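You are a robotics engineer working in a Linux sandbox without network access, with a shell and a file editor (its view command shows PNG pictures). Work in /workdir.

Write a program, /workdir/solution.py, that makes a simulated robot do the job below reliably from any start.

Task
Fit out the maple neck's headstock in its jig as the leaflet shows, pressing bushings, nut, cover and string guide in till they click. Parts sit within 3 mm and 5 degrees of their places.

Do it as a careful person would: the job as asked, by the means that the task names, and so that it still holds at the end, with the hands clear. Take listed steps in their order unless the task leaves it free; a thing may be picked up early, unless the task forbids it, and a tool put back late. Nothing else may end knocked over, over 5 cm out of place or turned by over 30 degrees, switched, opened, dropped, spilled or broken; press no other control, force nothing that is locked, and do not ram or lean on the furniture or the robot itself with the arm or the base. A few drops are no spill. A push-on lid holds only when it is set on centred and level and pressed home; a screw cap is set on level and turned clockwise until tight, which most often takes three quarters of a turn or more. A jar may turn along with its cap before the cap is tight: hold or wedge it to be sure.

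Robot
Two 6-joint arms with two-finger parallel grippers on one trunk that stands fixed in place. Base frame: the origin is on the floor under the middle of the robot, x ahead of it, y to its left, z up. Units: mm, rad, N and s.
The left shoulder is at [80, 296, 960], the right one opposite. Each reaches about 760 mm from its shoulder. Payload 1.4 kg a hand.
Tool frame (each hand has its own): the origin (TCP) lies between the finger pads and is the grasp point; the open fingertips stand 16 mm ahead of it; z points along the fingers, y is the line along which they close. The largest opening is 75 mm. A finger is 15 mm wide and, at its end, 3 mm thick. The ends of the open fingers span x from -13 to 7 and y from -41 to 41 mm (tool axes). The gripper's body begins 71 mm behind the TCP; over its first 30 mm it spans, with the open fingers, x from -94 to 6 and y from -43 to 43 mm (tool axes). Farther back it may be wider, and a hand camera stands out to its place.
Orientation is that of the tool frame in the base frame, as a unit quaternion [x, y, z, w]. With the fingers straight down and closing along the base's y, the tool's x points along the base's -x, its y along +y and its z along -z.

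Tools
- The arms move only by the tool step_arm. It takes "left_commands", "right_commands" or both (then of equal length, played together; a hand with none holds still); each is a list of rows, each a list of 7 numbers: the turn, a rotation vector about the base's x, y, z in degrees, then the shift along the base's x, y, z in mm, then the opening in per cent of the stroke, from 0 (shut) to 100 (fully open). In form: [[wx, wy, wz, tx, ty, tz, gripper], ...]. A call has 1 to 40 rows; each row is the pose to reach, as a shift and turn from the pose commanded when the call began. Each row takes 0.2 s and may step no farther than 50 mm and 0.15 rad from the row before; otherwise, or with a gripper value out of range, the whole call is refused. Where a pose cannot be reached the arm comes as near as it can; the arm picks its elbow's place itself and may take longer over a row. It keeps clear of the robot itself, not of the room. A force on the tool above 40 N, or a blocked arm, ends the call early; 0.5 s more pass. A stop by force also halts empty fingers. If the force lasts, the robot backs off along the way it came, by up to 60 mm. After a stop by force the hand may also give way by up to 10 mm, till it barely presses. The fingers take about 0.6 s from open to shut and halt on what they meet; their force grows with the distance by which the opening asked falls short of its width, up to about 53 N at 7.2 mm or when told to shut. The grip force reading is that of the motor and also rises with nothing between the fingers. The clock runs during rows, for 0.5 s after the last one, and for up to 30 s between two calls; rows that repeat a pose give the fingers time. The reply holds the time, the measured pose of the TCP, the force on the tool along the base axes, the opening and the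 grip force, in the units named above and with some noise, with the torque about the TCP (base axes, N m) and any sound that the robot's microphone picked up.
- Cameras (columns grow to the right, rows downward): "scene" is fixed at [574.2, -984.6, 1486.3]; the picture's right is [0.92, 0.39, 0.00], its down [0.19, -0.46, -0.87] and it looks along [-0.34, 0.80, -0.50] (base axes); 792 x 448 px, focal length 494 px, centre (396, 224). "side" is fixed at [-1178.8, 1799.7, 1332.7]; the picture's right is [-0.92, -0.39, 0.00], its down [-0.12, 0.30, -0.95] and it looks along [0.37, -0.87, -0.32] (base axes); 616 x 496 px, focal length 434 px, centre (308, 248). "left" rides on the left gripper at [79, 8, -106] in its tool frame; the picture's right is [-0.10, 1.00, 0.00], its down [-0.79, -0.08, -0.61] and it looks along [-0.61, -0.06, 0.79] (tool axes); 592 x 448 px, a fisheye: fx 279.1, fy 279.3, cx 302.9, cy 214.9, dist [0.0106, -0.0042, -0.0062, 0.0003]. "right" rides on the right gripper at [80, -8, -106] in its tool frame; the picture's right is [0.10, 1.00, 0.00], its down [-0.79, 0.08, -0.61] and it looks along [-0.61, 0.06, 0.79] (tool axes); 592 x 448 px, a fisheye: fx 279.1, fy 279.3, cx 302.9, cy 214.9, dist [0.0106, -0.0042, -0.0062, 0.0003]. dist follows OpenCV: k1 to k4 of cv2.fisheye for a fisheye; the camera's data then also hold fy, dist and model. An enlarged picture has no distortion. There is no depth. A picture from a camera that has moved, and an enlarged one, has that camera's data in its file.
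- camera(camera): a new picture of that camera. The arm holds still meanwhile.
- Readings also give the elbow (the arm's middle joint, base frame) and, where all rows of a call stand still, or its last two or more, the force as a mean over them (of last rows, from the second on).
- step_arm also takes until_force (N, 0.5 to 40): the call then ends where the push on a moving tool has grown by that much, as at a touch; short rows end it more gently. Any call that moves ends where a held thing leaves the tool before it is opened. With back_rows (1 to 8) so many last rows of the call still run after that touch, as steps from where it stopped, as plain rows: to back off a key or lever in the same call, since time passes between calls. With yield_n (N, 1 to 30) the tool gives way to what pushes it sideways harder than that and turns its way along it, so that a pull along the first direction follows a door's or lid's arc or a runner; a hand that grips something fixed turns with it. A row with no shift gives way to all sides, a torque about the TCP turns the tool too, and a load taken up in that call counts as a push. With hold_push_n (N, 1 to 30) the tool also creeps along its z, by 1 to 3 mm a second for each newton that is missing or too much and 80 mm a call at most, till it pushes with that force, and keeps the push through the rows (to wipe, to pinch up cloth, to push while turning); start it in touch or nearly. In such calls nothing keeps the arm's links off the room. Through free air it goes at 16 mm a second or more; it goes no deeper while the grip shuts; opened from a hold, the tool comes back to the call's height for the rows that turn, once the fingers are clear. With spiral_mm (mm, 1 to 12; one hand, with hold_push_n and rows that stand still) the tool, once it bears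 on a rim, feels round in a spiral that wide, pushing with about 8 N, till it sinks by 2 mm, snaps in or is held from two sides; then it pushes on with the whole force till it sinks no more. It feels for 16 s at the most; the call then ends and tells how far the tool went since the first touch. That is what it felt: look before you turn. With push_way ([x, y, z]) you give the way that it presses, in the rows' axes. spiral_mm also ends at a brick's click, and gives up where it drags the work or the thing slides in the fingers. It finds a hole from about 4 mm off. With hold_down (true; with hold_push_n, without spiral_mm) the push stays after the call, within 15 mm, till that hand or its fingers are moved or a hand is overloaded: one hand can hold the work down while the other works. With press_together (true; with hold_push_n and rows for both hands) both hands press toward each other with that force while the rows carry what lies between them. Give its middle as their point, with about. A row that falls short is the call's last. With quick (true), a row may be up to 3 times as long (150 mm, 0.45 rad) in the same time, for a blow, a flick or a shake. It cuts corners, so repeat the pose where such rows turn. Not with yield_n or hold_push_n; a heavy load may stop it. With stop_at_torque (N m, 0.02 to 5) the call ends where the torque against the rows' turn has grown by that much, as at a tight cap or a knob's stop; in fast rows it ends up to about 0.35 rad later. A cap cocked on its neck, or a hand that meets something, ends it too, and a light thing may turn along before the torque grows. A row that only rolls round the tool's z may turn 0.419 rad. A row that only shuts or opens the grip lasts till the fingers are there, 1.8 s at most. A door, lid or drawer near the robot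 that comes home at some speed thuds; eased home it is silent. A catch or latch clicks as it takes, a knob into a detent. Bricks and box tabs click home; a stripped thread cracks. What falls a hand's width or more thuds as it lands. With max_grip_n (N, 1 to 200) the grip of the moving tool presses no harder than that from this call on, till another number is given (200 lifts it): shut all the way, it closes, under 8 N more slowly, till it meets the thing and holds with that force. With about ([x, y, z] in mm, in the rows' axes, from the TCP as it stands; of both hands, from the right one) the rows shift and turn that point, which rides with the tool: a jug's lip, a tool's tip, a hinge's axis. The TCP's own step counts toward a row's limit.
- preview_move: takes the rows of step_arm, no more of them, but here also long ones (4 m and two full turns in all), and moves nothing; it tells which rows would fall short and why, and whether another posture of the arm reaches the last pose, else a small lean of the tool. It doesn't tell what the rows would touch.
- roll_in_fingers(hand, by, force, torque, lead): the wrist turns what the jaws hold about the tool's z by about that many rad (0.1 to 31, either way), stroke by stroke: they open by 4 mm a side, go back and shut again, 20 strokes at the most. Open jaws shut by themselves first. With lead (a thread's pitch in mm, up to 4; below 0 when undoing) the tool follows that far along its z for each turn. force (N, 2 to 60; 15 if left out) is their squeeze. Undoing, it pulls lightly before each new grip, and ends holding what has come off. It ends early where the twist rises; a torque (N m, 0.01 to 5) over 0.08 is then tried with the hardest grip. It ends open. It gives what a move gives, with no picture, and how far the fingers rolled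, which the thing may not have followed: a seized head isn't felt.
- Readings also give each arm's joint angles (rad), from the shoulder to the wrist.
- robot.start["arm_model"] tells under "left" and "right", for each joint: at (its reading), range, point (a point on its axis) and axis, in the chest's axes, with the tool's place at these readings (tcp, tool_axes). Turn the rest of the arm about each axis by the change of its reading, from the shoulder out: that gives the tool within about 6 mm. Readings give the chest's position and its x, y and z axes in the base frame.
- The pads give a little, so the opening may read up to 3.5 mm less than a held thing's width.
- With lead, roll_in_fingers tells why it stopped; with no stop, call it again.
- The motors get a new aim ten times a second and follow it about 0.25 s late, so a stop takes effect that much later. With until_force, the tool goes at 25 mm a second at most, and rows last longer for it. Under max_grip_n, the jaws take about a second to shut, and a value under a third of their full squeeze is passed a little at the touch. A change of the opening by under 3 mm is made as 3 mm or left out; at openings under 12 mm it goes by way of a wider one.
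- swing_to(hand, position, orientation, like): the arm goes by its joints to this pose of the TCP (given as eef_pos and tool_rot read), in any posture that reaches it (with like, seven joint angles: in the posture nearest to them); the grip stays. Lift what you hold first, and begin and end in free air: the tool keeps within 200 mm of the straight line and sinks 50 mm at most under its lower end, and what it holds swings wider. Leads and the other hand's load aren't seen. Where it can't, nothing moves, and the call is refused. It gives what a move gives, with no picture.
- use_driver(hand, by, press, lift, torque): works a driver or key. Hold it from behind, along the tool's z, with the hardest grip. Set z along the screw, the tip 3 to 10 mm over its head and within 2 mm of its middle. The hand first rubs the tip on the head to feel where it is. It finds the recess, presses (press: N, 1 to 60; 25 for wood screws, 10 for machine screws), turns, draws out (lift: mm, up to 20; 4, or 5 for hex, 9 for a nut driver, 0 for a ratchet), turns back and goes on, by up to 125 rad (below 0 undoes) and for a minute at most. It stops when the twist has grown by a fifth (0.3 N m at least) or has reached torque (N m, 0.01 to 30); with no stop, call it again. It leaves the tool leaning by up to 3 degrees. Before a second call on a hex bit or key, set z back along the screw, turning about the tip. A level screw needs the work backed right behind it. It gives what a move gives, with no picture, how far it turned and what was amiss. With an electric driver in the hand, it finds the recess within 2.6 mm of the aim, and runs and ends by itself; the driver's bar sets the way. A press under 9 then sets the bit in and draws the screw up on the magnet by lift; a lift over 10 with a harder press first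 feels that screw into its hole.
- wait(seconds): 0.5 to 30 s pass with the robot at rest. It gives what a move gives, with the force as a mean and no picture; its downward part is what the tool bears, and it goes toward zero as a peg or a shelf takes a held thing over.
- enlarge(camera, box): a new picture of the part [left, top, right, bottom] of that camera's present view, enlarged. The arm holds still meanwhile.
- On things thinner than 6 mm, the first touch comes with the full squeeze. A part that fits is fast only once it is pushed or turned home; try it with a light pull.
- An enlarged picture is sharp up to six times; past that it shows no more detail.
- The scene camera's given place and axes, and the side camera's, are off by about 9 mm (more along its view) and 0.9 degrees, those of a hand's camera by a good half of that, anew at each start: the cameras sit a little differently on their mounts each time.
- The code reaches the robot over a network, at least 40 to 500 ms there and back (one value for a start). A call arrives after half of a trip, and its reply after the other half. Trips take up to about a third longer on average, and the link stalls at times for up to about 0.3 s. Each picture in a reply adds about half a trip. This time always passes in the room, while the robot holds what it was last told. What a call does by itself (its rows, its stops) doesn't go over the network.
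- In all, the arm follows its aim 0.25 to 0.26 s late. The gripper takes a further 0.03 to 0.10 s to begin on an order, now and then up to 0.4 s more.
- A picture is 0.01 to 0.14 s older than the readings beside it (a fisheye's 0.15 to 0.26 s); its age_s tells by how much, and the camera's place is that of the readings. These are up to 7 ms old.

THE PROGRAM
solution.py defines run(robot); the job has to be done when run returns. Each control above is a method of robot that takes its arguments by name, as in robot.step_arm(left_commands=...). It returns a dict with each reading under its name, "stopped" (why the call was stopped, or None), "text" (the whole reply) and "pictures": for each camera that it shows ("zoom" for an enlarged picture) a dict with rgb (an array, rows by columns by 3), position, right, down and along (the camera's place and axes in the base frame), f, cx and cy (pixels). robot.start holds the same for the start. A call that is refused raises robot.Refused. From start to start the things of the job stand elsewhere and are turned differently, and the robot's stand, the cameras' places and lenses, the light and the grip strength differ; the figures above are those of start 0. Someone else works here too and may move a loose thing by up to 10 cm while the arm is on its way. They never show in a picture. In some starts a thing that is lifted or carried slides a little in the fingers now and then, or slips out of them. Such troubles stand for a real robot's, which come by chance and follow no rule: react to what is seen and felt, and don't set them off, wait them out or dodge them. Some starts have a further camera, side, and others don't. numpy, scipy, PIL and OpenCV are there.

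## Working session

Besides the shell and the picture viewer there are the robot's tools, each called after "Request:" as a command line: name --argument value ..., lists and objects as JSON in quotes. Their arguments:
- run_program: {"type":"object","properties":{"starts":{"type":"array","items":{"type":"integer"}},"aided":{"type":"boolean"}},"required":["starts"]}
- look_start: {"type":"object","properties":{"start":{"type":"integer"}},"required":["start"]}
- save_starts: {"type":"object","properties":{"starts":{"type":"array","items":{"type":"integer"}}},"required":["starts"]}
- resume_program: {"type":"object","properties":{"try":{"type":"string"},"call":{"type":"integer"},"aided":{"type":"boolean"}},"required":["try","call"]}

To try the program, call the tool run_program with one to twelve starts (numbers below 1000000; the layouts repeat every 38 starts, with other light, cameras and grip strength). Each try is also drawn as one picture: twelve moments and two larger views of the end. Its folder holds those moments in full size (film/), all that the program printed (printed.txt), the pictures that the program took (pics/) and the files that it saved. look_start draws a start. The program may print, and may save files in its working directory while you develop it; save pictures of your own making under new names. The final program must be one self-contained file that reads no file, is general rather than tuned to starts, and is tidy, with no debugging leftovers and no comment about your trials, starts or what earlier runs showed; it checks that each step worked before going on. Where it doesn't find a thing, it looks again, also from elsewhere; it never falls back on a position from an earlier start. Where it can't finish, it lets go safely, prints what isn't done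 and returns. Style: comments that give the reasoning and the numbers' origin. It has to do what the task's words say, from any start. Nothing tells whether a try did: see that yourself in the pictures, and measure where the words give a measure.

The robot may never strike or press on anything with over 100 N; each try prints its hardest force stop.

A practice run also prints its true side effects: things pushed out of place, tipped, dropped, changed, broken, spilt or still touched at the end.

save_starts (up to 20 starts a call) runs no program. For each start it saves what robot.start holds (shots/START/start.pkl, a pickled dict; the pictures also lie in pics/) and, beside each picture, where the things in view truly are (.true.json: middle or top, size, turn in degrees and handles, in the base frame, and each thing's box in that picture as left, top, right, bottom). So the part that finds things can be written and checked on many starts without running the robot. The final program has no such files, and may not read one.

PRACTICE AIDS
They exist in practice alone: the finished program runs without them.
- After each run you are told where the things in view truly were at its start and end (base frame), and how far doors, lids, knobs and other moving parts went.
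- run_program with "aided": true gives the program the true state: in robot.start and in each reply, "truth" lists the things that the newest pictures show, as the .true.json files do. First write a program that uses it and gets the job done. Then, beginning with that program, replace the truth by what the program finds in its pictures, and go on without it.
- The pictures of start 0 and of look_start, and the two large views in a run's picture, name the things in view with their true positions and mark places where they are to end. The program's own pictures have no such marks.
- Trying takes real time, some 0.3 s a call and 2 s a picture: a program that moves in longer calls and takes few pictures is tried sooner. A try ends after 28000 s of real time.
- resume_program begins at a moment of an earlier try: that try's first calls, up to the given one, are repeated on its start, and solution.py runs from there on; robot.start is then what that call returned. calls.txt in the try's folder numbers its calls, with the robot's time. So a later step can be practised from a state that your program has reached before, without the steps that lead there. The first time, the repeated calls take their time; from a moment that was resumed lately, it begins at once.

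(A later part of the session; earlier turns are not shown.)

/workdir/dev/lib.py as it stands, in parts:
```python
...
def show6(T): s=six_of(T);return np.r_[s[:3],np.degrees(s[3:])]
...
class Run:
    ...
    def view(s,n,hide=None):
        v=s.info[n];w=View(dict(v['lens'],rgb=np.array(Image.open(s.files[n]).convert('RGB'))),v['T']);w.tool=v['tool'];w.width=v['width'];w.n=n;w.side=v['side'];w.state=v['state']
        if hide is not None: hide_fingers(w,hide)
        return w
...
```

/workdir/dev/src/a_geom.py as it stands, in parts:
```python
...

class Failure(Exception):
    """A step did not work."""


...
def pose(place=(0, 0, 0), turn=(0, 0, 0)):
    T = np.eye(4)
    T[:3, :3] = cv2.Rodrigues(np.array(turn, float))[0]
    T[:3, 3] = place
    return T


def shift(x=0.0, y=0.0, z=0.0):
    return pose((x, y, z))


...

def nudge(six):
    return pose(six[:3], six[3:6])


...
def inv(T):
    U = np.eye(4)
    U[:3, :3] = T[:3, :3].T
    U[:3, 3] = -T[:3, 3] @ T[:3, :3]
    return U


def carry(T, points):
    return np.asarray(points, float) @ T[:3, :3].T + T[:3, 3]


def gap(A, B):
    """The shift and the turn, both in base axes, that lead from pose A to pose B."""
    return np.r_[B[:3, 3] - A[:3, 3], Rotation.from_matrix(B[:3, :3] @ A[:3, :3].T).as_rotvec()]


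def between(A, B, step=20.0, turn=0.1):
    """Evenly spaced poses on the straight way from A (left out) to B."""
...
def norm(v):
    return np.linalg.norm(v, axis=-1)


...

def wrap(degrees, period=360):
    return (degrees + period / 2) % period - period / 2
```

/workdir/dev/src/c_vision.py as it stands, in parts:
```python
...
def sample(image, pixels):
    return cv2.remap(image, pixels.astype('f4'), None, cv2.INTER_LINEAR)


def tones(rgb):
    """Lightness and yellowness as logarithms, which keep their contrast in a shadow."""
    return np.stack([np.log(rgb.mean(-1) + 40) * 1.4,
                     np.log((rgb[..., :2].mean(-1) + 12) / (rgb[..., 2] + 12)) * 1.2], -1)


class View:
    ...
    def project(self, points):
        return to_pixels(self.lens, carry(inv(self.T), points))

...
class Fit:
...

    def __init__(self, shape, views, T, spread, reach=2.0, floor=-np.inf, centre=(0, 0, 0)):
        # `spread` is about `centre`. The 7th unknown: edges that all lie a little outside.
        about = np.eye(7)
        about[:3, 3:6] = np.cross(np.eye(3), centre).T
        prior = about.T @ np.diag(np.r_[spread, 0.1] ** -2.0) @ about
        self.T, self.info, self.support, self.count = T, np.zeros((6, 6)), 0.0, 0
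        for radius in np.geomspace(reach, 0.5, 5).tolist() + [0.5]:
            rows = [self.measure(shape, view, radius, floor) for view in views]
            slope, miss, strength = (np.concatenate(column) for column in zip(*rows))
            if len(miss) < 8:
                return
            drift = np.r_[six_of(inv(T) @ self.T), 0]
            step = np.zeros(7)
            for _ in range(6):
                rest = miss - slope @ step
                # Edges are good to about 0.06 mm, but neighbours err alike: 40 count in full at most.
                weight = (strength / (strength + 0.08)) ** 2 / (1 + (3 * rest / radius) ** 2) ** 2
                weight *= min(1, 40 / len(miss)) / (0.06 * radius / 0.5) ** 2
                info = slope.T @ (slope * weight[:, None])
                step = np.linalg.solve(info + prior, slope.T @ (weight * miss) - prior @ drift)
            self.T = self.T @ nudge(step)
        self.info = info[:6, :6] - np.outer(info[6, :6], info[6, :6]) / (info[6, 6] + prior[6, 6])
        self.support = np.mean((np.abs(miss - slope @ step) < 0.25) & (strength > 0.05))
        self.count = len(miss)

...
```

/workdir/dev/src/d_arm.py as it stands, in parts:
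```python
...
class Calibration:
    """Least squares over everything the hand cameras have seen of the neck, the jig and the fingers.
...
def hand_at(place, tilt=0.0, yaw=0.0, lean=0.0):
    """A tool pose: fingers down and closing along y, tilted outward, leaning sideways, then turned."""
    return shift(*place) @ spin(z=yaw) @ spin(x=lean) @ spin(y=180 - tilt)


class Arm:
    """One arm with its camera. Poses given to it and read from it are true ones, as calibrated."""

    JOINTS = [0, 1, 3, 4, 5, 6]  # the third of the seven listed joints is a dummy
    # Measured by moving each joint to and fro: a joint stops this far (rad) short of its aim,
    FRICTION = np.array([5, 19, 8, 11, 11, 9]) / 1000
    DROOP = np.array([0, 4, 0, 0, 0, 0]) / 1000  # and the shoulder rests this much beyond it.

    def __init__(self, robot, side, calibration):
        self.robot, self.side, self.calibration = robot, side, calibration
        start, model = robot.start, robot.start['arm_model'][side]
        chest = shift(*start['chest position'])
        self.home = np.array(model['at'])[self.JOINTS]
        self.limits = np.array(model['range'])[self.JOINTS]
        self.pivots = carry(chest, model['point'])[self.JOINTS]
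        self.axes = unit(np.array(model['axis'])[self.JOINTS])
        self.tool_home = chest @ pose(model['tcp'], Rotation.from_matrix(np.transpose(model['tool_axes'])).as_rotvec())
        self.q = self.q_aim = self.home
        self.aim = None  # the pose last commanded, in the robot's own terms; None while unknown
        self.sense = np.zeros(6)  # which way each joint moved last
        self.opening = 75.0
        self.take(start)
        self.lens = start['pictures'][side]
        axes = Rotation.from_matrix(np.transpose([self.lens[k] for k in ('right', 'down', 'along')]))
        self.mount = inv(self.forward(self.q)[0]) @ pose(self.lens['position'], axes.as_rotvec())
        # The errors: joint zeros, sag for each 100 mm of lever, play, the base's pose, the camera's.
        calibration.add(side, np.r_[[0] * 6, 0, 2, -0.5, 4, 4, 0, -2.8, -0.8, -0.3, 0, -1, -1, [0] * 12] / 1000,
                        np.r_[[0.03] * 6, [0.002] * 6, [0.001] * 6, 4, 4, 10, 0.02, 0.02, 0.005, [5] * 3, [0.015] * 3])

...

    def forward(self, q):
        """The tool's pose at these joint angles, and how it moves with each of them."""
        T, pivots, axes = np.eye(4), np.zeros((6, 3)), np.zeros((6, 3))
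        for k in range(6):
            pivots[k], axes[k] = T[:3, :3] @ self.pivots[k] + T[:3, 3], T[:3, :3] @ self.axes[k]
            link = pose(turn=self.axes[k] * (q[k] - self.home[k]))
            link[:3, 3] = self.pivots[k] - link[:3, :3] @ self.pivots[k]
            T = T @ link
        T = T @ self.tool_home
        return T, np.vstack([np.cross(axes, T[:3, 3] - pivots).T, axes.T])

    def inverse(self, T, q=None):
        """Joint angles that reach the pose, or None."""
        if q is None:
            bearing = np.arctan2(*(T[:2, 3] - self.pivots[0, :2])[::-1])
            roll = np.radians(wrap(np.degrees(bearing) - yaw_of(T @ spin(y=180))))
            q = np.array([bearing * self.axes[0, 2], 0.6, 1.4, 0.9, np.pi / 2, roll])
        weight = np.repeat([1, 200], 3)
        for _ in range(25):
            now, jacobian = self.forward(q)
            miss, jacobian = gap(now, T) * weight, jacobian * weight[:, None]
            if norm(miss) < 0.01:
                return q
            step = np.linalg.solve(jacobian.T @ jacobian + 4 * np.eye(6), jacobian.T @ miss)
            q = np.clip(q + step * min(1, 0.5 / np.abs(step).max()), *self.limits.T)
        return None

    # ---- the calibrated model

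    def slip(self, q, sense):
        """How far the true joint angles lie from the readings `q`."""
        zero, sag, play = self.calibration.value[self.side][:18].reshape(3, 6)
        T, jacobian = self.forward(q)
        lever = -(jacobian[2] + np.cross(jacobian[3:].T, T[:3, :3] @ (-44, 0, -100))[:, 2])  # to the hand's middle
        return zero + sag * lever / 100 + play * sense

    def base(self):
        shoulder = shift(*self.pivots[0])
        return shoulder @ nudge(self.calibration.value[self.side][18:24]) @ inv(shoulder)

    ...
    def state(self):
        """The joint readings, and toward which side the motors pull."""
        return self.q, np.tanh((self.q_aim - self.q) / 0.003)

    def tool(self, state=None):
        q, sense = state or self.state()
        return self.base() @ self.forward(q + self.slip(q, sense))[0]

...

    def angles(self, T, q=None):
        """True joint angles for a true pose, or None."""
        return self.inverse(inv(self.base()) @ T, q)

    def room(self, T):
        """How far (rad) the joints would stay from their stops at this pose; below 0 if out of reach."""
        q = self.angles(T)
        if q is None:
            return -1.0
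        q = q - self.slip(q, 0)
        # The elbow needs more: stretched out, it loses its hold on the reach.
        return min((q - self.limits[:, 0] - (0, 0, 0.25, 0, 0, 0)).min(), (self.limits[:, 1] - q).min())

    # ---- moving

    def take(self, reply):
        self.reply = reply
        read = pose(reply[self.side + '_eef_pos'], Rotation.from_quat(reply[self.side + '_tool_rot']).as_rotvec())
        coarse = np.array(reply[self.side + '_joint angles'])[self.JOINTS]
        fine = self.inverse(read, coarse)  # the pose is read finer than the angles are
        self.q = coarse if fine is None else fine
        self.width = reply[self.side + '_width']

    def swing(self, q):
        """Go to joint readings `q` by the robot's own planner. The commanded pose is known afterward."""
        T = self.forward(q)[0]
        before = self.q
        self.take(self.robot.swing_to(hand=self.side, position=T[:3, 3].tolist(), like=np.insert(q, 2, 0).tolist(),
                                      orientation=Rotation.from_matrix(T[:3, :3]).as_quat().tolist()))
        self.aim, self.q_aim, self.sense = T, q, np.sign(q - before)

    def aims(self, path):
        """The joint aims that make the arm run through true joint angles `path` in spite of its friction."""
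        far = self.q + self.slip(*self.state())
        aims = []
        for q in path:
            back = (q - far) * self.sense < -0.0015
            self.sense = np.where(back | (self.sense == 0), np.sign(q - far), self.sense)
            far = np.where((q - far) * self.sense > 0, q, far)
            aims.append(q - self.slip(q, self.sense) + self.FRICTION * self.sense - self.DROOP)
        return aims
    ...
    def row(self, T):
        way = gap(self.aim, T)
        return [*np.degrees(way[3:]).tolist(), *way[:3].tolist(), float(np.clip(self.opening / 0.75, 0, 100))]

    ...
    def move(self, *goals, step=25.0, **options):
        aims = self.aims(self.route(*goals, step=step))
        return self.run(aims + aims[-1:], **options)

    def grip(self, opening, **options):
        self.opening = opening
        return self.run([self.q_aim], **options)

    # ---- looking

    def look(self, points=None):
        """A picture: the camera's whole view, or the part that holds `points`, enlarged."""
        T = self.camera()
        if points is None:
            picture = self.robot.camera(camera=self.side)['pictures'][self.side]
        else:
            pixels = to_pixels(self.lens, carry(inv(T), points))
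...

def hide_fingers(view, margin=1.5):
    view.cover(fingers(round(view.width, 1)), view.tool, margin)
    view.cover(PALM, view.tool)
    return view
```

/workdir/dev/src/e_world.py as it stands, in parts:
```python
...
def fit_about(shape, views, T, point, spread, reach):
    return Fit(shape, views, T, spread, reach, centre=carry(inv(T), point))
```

View /workdir/v/a.png

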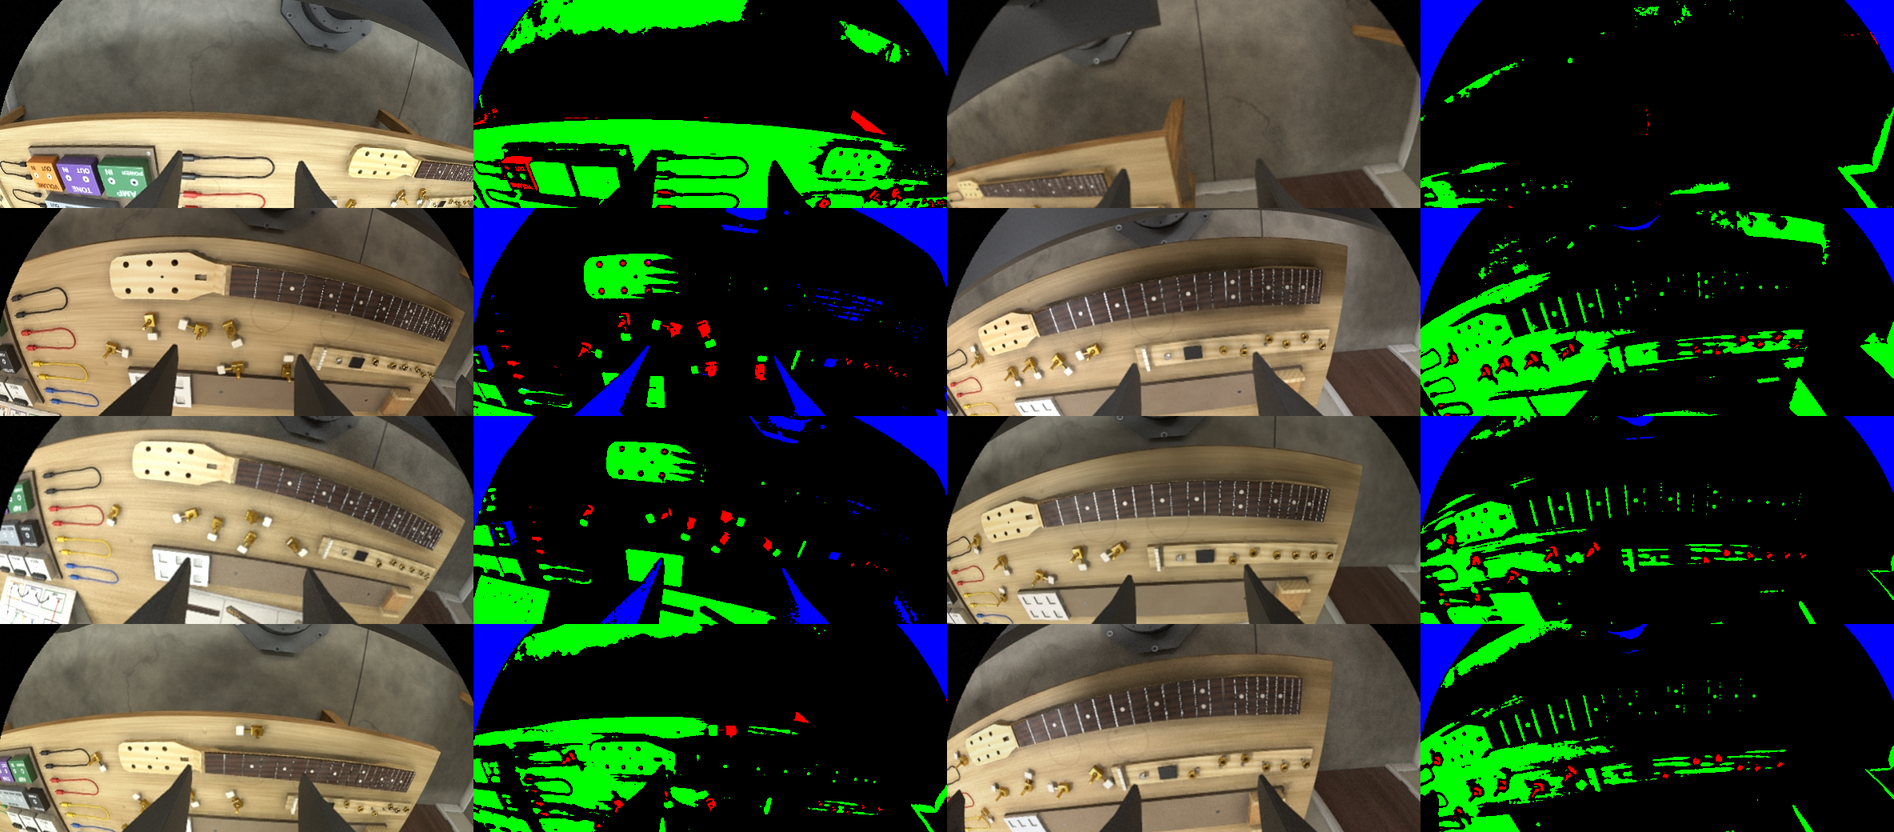

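```bash
cd /workdir && cp -r dev/src dev/src_old1 && python3 - <<'E'
import re
# ---------------- geometry: batch-capable gap, raised
s=open('dev/src/a_geom.py').read()
s=s.replace('''    """The shift and the turn, both in base axes, that lead from pose A to pose B."""
    return np.r_[B[:3, 3] - A[:3, 3], Rotation.from_matrix(B[:3, :3] @ A[:3, :3].T).as_rotvec()]
''','''    """The shift and the turn, both in base axes, that lead from pose(s) A to pose(s) B."""
    turn = Rotation.from_matrix(B[..., :3, :3] @ np.swapaxes(A[..., :3, :3], -1, -2))
    return np.concatenate([B[..., :3, 3] - A[..., :3, 3], turn.as_rotvec()], -1)
''')
s=s.replace('''def wrap(''','''def lean_of(T):
    """The angle between the pose's z axis and the vertical, in degrees."""
    return np.degrees(np.arccos(np.clip(T[2, 2], -1, 1)))


def wrap(''')
s=s.replace('''def nudge(''','''def raised(T, height):
    return shift(z=height) @ T


def nudge(''')
s=s.replace('''class Failure(Exception):
    """A step did not work."""
''','''class Failure(Exception):
    """A step did not work."""
''')
open('dev/src/a_geom.py','w').write(s)

# ---------------- vision
s=open('dev/src/c_vision.py').read()
s=s.replace('''floor=-np.inf, centre=(0, 0, 0)):
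        # `spread` is about `centre`. The 7th unknown: edges that all lie a little outside.
        about = np.eye(7)
        about[:3, 3:6] = np.cross(np.eye(3), centre).T
''','''floor=-np.inf, frame=None):
        # `spread` holds in `frame`, if one is given. The 7th unknown: edges that all lie a little outside.
        local = np.eye(4) if frame is None else inv(frame) @ T
        about = np.eye(7)
        about[:3, :3] = about[3:6, 3:6] = local[:3, :3]
        about[:3, 3:6] = np.cross(local[:3, 3], local[:3, :3].T).T
''')
s+='''

def spots(view, centre, reach, tone, size):
    """Places within `reach` of `centre`, at its height, where a patch under `size` mm has this tone."""
    x, y = np.meshgrid(*(np.arange(c - reach, c + reach) for c in centre[:2]), indexing='ij')
    places = np.dstack([x, y, np.full(x.shape, centre[2])])
    pixels = np.clip(view.project(places), -9, 9000)
    image = (tones(sample(view.rgb, pixels)) @ tone).astype('f4')
    clear = cv2.erode(sample(view.clear, pixels), np.ones((5, 5), 'u1')) > 0
    image[~clear] = np.median(image[clear]) if clear.any() else 0
    disc = cv2.getStructuringElement(cv2.MORPH_ELLIPSE, (size, size))
    image = cv2.GaussianBlur(cv2.morphologyEx(image, cv2.MORPH_TOPHAT, disc), (0, 0), size / 7)
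    peaks = (image >= cv2.dilate(image, disc)) & (image > 0.12) & clear
    return places[peaks][np.argsort(-image[peaks])]
'''
open('dev/src/c_vision.py','w').write(s)

# ---------------- arm
s=open('dev/src/d_arm.py').read()
a=s.index('    def forward(self, q):');b=s.index('    # ---- the calibrated model')
s=s[:a]+'''    def forward(self, q):
        """The tool's pose at these joint angles (one set or many), and how it moves with each joint."""
        angle = (q - self.home)[..., None, None]
        links = np.eye(4) + np.sin(angle) * self.twists + (1 - np.cos(angle)) * (self.twists @ self.twists)
        chain = np.stack(list(itertools.accumulate(np.moveaxis(links, -3, 0), np.matmul)), -3)
        T = chain[..., 5, :, :] @ self.tool_home
        axes = (chain[..., :3, :3] @ self.axes[..., None])[..., 0]
        pivots = (chain[..., :3, :3] @ self.pivots[..., None])[..., 0] + chain[..., :3, 3]
        return T, np.swapaxes(np.concatenate([np.cross(axes, T[..., None, :3, 3] - pivots), axes], -1), -1, -2)

    def inverse(self, T, q=None):
        """Joint angles that reach the pose(s), starting from `q`; NaN where there are none."""
        if q is None:
            out = T[..., :2, 3] - self.pivots[0, :2]
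            bearing = np.arctan2(out[..., 1], out[..., 0])
            roll = wrap(bearing - np.arctan2(-T[..., 0, 1], T[..., 1, 1]), 2 * np.pi)
            q = np.stack(np.broadcast_arrays(bearing * self.axes[0, 2], 0.6, 1.4, 0.9, np.pi / 2, roll), -1)
        weight = np.repeat([1, 200], 3)
        for _ in range(25):
            now, jacobian = self.forward(q)
            miss, jacobian = gap(now, T) * weight, jacobian * weight[:, None]
            if np.all(norm(miss) < 0.01):
                break
            across = np.swapaxes(jacobian, -1, -2)
            step = np.linalg.solve(across @ jacobian + 4 * np.eye(6), across @ miss[..., None])[..., 0]
            q = np.clip(q + step * np.minimum(1, 0.5 / (np.abs(step).max(-1, keepdims=True) + 1e-9)), *self.limits.T)
        return np.where(norm(miss)[..., None] < 0.05, q, np.nan)

'''+s[b:]
s=s.replace('''        self.tool_home = chest''','''        self.twists = np.zeros((6, 4, 4))  # each joint's motion as a matrix, for Rodrigues' formula
        self.twists[:, :3, :3] = np.cross(np.eye(3), self.axes[:, None])
        self.twists[:, :3, 3] = np.cross(self.pivots, self.axes)
        self.tool_home = chest''')
s=s.replace('''        lever = -(jacobian[2] + np.cross(jacobian[3:].T, T[:3, :3] @ (-44, 0, -100))[:, 2])  # to the hand's middle
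        return zero + sag * lever / 100 + play * sense
''','''        middle = T[..., :3, :3] @ (-44, 0, -100)  # of the hand, whose weight bends the arm
        lever = jacobian[..., 4, :] * middle[..., :1] - jacobian[..., 3, :] * middle[..., 1:2] - jacobian[..., 2, :]
        return zero + sag * lever / 100 + play * sense
''')
a=s.index('    def angles(self');b=s.index('    # ---- looking')
s=s[:a]+'''    def angles(self, T, q=None):
        """True joint angles for true pose(s); NaN if out of reach."""
        return self.inverse(inv(self.base()) @ T, q)

    def room(self, T):
        """How far (rad) the joints would stay from their stops at the pose(s); below 0 if out of reach."""
        q = np.nan_to_num(self.angles(T), nan=9.0)
        q = q - self.slip(q, 0)
        # The elbow needs more: stretched out, it loses its hold on the reach.
        return np.minimum((q - self.limits[:, 0] - (0, 0, 0.2, 0, 0, 0)).min(-1), (self.limits[:, 1] - q).min(-1))

    def rates(self, point):
        """How a point that rides with the tool moves (three rows) and turns (three more) with each joint."""
        T, jacobian = self.forward(self.q)
        return np.vstack([jacobian[:3] + np.cross(jacobian[3:].T, T[:3, :3] @ point).T, jacobian[3:]])

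    # ---- moving

    def take(self, reply):
        self.reply = reply
        read = pose(reply[self.side + '_eef_pos'], Rotation.from_quat(reply[self.side + '_tool_rot']).as_rotvec())
        coarse = np.array(reply[self.side + '_joint angles'])[self.JOINTS]
        fine = self.inverse(read, coarse)  # the pose is read finer than the angles are
        self.q = coarse if np.isnan(fine[0]) else fine
        self.width = reply[self.side + '_width']

    def swing(self, q):
        """Go to joint readings `q` by the robot's own planner. The commanded pose is known afterward."""
        T = self.forward(q)[0]
        self.take(self.robot.swing_to(hand=self.side, position=T[:3, 3].tolist(), like=np.insert(q, 2, 0).tolist(),
                                      orientation=Rotation.from_matrix(T[:3, :3]).as_quat().tolist()))
        self.aim, self.q_aim = T, q

    def aims(self, path):
        """The joint aims that make the arm run through true joint angles `path` in spite of its friction."""
        far = self.q + self.slip(*self.state())
        aims = []
        for q in path:
            back = (q - far) * self.sense < -0.0015
            self.sense = np.where(back | (self.sense == 0), np.sign(q - far), self.sense)
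            far = np.where((q - far) * self.sense > 0, q, far)
            aims.append(q - self.slip(q, self.sense) + self.FRICTION * self.sense - self.DROOP)
        return aims

    def line(self, start, goal, step):
        """True joint angles along the straight line from pose `start` to pose `goal`."""
        path = self.angles(np.array(between(start, goal, step, 0.1)))
        if np.isnan(path).any():
            raise Failure(f'the {self.side} arm cannot reach {goal[:3, 3].round()}')
        return list(path)

    def way_to(self, goal, height):
        """True joint angles that rise to `height`, cross over and come down to the goal."""
        here = self.tool()
        above = [raised(T, max(0, height - T[2, 3])) for T in (here, goal)]
        up, down = self.line(here, above[0], 15), self.line(above[1], goal, 15)
        across = np.linspace(up[-1], self.line(above[1], above[1], 15)[0], 60)
        way = gap(*(self.forward(q)[0] for q in (across[:-1], across[1:])))
        count = int(max(norm(way[:, :3]).sum() / 35, norm(way[:, 3:]).sum() / 0.12)) + 2
        across = np.linspace(across[0], across[-1], count)
        T, jacobian = self.forward(across)
        # Joints that move evenly let the hand sink midway. The shoulder makes up for it.
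        across[:, 1] += (np.linspace(T[0, 2, 3], T[-1, 2, 3], count) - T[:, 2, 3]) / jacobian[:, 2, 1]
        return [*up, *across, across[-1], *down]  # the corners come twice, as the arm would cut them

    def rows(self, aims):
        """Rows for step_arm that command these joint aims, and the poses they stand for."""
        poses = self.forward(np.array(aims))[0]
        way = gap(self.aim, poses)
        opening = np.full(len(way), np.clip(self.opening / 0.75, 0, 100))
        return np.c_[np.degrees(way[:, 3:]), way[:, :3], opening].tolist(), poses

    def run(self, aims, **options):
        return run_arms({self: aims}, **options)

    def move(self, goal, step=20.0):
        aims = self.aims(self.line(self.tool(), goal, step))
        return self.run(aims + aims[-1:])

    def travel(self, goal, height):
        aims = self.aims(self.way_to(goal, height))
        return self.run(aims + aims[-1:])

    def creep(self, turns):
        """Aims that turn some joints by a little, while the others rest against their friction."""
        go = np.abs(turns) > 0.001
        want = self.q + self.slip(*self.state()) + turns
        self.sense = np.where(go, np.sign(turns), self.sense)
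        moving = want - self.slip(self.q, self.sense) + self.FRICTION * self.sense - self.DROOP
        return np.where(go, moving, self.q + 0.5 * self.FRICTION * self.sense)

    def trim(self, goal, point, within, upright=1.0, drop=0.0):
        """The joint turns that bring `point` (tool frame) to its place at the goal; None if it is there.

        Only the wrist and the shoulder are used, as each joint that moves adds its own scatter.
        With `drop`, the place is that from which the shoulder alone lowers the point to the goal.
        """
        T, rates = self.tool(), self.rates(point)
        miss = np.r_[carry(goal, point) - carry(T, point) + drop * rates[:3, 1] / rates[2, 1], gap(T, goal)[5]]
        slant = rates[:2, 1] / rates[2, 1] if drop else 0
        if norm(miss[:2] - slant * miss[2]) < within and abs(miss[2]) < upright and abs(miss[3]) < 0.015:
            return None
        miss[3] *= abs(miss[3]) > 0.008
        use, tell = ([3, 4, 5], [0, 1, 3]) if abs(miss[2]) < upright else ([1, 3, 4, 5], [0, 1, 2, 3])
        rates = rates[[0, 1, 2, 5]]
        if len(use) == 3:
            miss[:2] -= slant * miss[2]
            rates[:2] -= np.outer(slant * np.ones(2), rates[2])
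        turns = np.zeros(6)
        turns[use] = np.linalg.solve(rates[np.ix_(tell, use)], miss[tell])
        return turns

    def settle(self, goal, point, within, upright=1.0, drop=0.0, tries=4):
        """Correct the pose until it is right: every move lands about 0.5 mm off, at random."""
        for _ in range(tries):
            turns = self.trim(goal, point, within, upright, drop)
            if turns is None:
                return
            self.run([self.creep(turns)] * 2)

    def bearing_down(self, point, force, drop=0.0):
        """Aims that lower `point` by `drop` with the shoulder, then press it straight down."""
        rates = self.rates(point)
        lowered = self.creep(np.eye(6)[1] * max(-drop / rates[2, 1], 0.0011))
        pressing = np.r_[self.q[0], lowered[1], self.q[2:]] - rates[2] * force / 1000 / self.STIFFNESS
        return [*np.linspace(self.q_aim, lowered, 2 + int(drop / 3))[1:], lowered,
                *np.linspace(lowered, pressing, 3 + int(force / 5))[1:], pressing, pressing]

    def ease(self):
        """Take the push off, without moving."""
        self.run(list(np.linspace(self.q_aim, self.q, 3)[1:]))

    def grip(self, opening, **options):
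        self.opening = opening
        return self.run([self.q_aim], **options)

'''+s[b:]
s=s.replace('''    DROOP = np''','''    STIFFNESS = np.array([80, 80, 80, 10, 10, 10])  # N m / rad, from pressing on the bench
    DROOP = np''')
s=s.replace("    FRICTION = np.array([5, 19, 8, 11, 11, 9]) / 1000\n    STIFFNESS = np.array([80, 80, 80, 10, 10, 10])  # N m / rad, from pressing on the bench\n    DROOP = np.array([0, 4, 0, 0, 0, 0]) / 1000  # and the shoulder rests this much beyond it.\n",
"    FRICTION = np.array([5, 18, 6, 8, 10, 8]) / 1000\n    DROOP = np.array([0, 3, 0, 0, 0, 0]) / 1000  # and the shoulder rests this much beyond it.\n    STIFFNESS = np.array([80, 80, 80, 10, 10, 10])  # N m / rad, from pressing on the bench\n")
s=s.replace('''def hide_fingers(''','''def run_arms(plans, **options):
    """Command each arm's joint aims (lists of one length), one to a row. Gives the robot's last reply."""
    plans = {arm: np.array([arm.q_aim, *aims]) for arm, aims in plans.items()}
    ways = np.array([gap(*(arm.forward(q)[0] for q in (aims[:-1], aims[1:]))) for arm, aims in plans.items()])
    counts = np.maximum(norm(ways[..., :3]) / 45, norm(ways[..., 3:]) / 0.135).max(0).astype(int) + 1  # 50 mm, 0.15 rad
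    plans = {arm: np.vstack([np.linspace(a, b, count + 1)[1:] for a, b, count in zip(aims, aims[1:], counts)])
             for arm, aims in plans.items()}
    for first in range(0, counts.sum(), 40):
        commands = {}
        for arm, aims in plans.items():
            commands[arm.side + '_commands'], poses = arm.rows(aims[first:first + 40])
            arm.next_aim = poses[-1], aims[first:first + 40][-1]
        reply = arm.robot.step_arm(**commands, **options)
        for arm in plans:
            arm.take(reply)
            arm.aim, arm.q_aim = arm.next_aim
        if reply['stopped']:
            for arm in plans:
                arm.swing(arm.q)  # a stop leaves the commanded pose somewhere on the way
            raise Stopped(reply['stopped'])
    return reply


def hide_fingers(''')
s=s.replace('''class Arm:''','''class Stopped(Failure):
    """The robot cut a move short."""


class Arm:''')
open('dev/src/d_arm.py','w').write(s)
s=open('dev/src/e_world.py').read()
s=s.replace("centre=carry(inv(T), point))","frame=shift(*point))")
open('dev/src/e_world.py','w').write(s)
E
cat > dev/t.py <<'E'
exec(open('dev/lib.py').read())
class Rb: pass
rb=Rb();rb.start=pickle.load(open('shots/5/start.pkl','rb'));A=Arm(rb,'right',Calibration())
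print(show6(A.forward(A.q)[0]),rb.start['right_eef_pos'],A.q,A.limits.T)
J=A.forward(A.q)[1];print(np.abs(np.array([gap(A.forward(A.q)[0],A.forward(A.q+1e-5*e)[0])/1e-5 for e in np.eye(6)]).T-J).max())
T,J=A.forward(A.q);print(-(J[2]+np.cross(J[3:].T,T[:3,:3]@(-44,0,-100))[:,2])*A.calibration.value['right'][6:12]*10,A.slip(A.q,0)*1000)
G=np.array([hand_at((560,-200,780),t,y) for t in range(-50,61,10) for y in range(0,360,15)])
t=time.time();r=A.room(G);print(time.time()-t);print(np.clip(r*10,-1,9).astype(int).reshape(12,24))
t=time.time();[A.forward(A.q) for _ in range(100)];print((time.time()-t)/100)
t=time.time();w=A.way_to(hand_at((400,-100,780),20,90),850);print(time.time()-t);print(A.forward(np.array(w))[0][:,:3,3].round().T)
E
python3 dev/t.py
```

```text
[ 306.4  -129.1   971.7    -0.54  180.      1.08] [306.4, -129.1, 971.7] [0.53 0.24 1.59 1.31 1.56 0.52] [[-2.58 -1.54  0.03 -1.54  0.03 -2.06]
 [ 3.02  2.06  3.05  1.54  3.11  2.06]]
0.0012314945621199058
[-0.    6.33 -1.27  0.04  0.03  0.  ] [ 0.    6.33 -1.27  0.04  0.03  0.  ]
0.026160001754760742
[[-1 -1 -1 -1 -1 -1 -1 -1  4  0 -1 -1 -1 -1 -1 -1 -1  2  4 -1 -1 -1 -1 -1]
 [-1 -1 -1 -1 -1 -1 -1  1  4  0 -1 -1 -1 -1 -1 -1 -1  2  4 -1 -1 -1 -1 -1]
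 [-1 -1 -1 -1 -1 -1 -1  2  3  0 -1 -1 -1 -1 -1 -1 -1  2  5 -1 -1 -1 -1 -1]
 [-1 -1 -1 -1 -1 -1 -1  3  3  0 -1 -1 -1 -1 -1 -1 -1  1  4  1 -1 -1 -1 -1]
 [-1 -1 -1 -1 -1 -1  1  3  2  0 -1 -1 -1 -1 -1 -1 -1  1  4  2 -1 -1 -1 -1]
 [-1 -1 -1 -1 -1  1  3  3  2 -1 -1 -1 -1 -1 -1 -1 -1  1  3  3  2 -1 -1 -1]
 [ 5  5  5  5  4  4  4  3  1 -1 -1 -1 -1 -1 -1 -1 -1  0  3  3  4  4  5  5]
 [ 9  9  9  8  7  6  4  3  1 -1 -1 -1 -1 -1 -1 -1 -1 -1  2  3  5  6  8  8]
 [ 9  9  9  9  9  7  5  2 -1 -1 -1 -1 -1 -1 -1 -1 -1 -1 -1  3  6  8  9  9]
 [ 9  9  9  9  9  8  5  0 -1 -1 -1 -1 -1 -1 -1 -1 -1 -1 -1  3  7  9  9  9]
 [ 9  9  9  9  8  7  4 -1 -1 -1 -1 -1 -1 -1 -1 -1 -1 -1 -1  1  6  7  9  9]
 [ 7  7  8  9  6  5  4 -1 -1 -1 -1 -1 -1 -1 -1 -1 -1 -1 -1 -1  4  5  7  9]]
5.861520767211914e-05
0.004055023193359375
[[ 307.  307.  312.  317.  322.  328.  335.  341.  348.  356.  363.  370.  378.  385.  393.  400.  400.  400.  400.  400.  400.  400.]
 [-129. -129. -128. -127. -126. -125. -124. -122. -121. -119. -117. -114. -111. -108. -104. -100. -100. -100. -100. -100. -100. -100.]
 [ 970.  970.  962.  953.  944.  936.  927.  919.  910.  902.  893.  884.  876.  867.  859.  850.  850.  836.  822.  808.  794.  780.]]
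```

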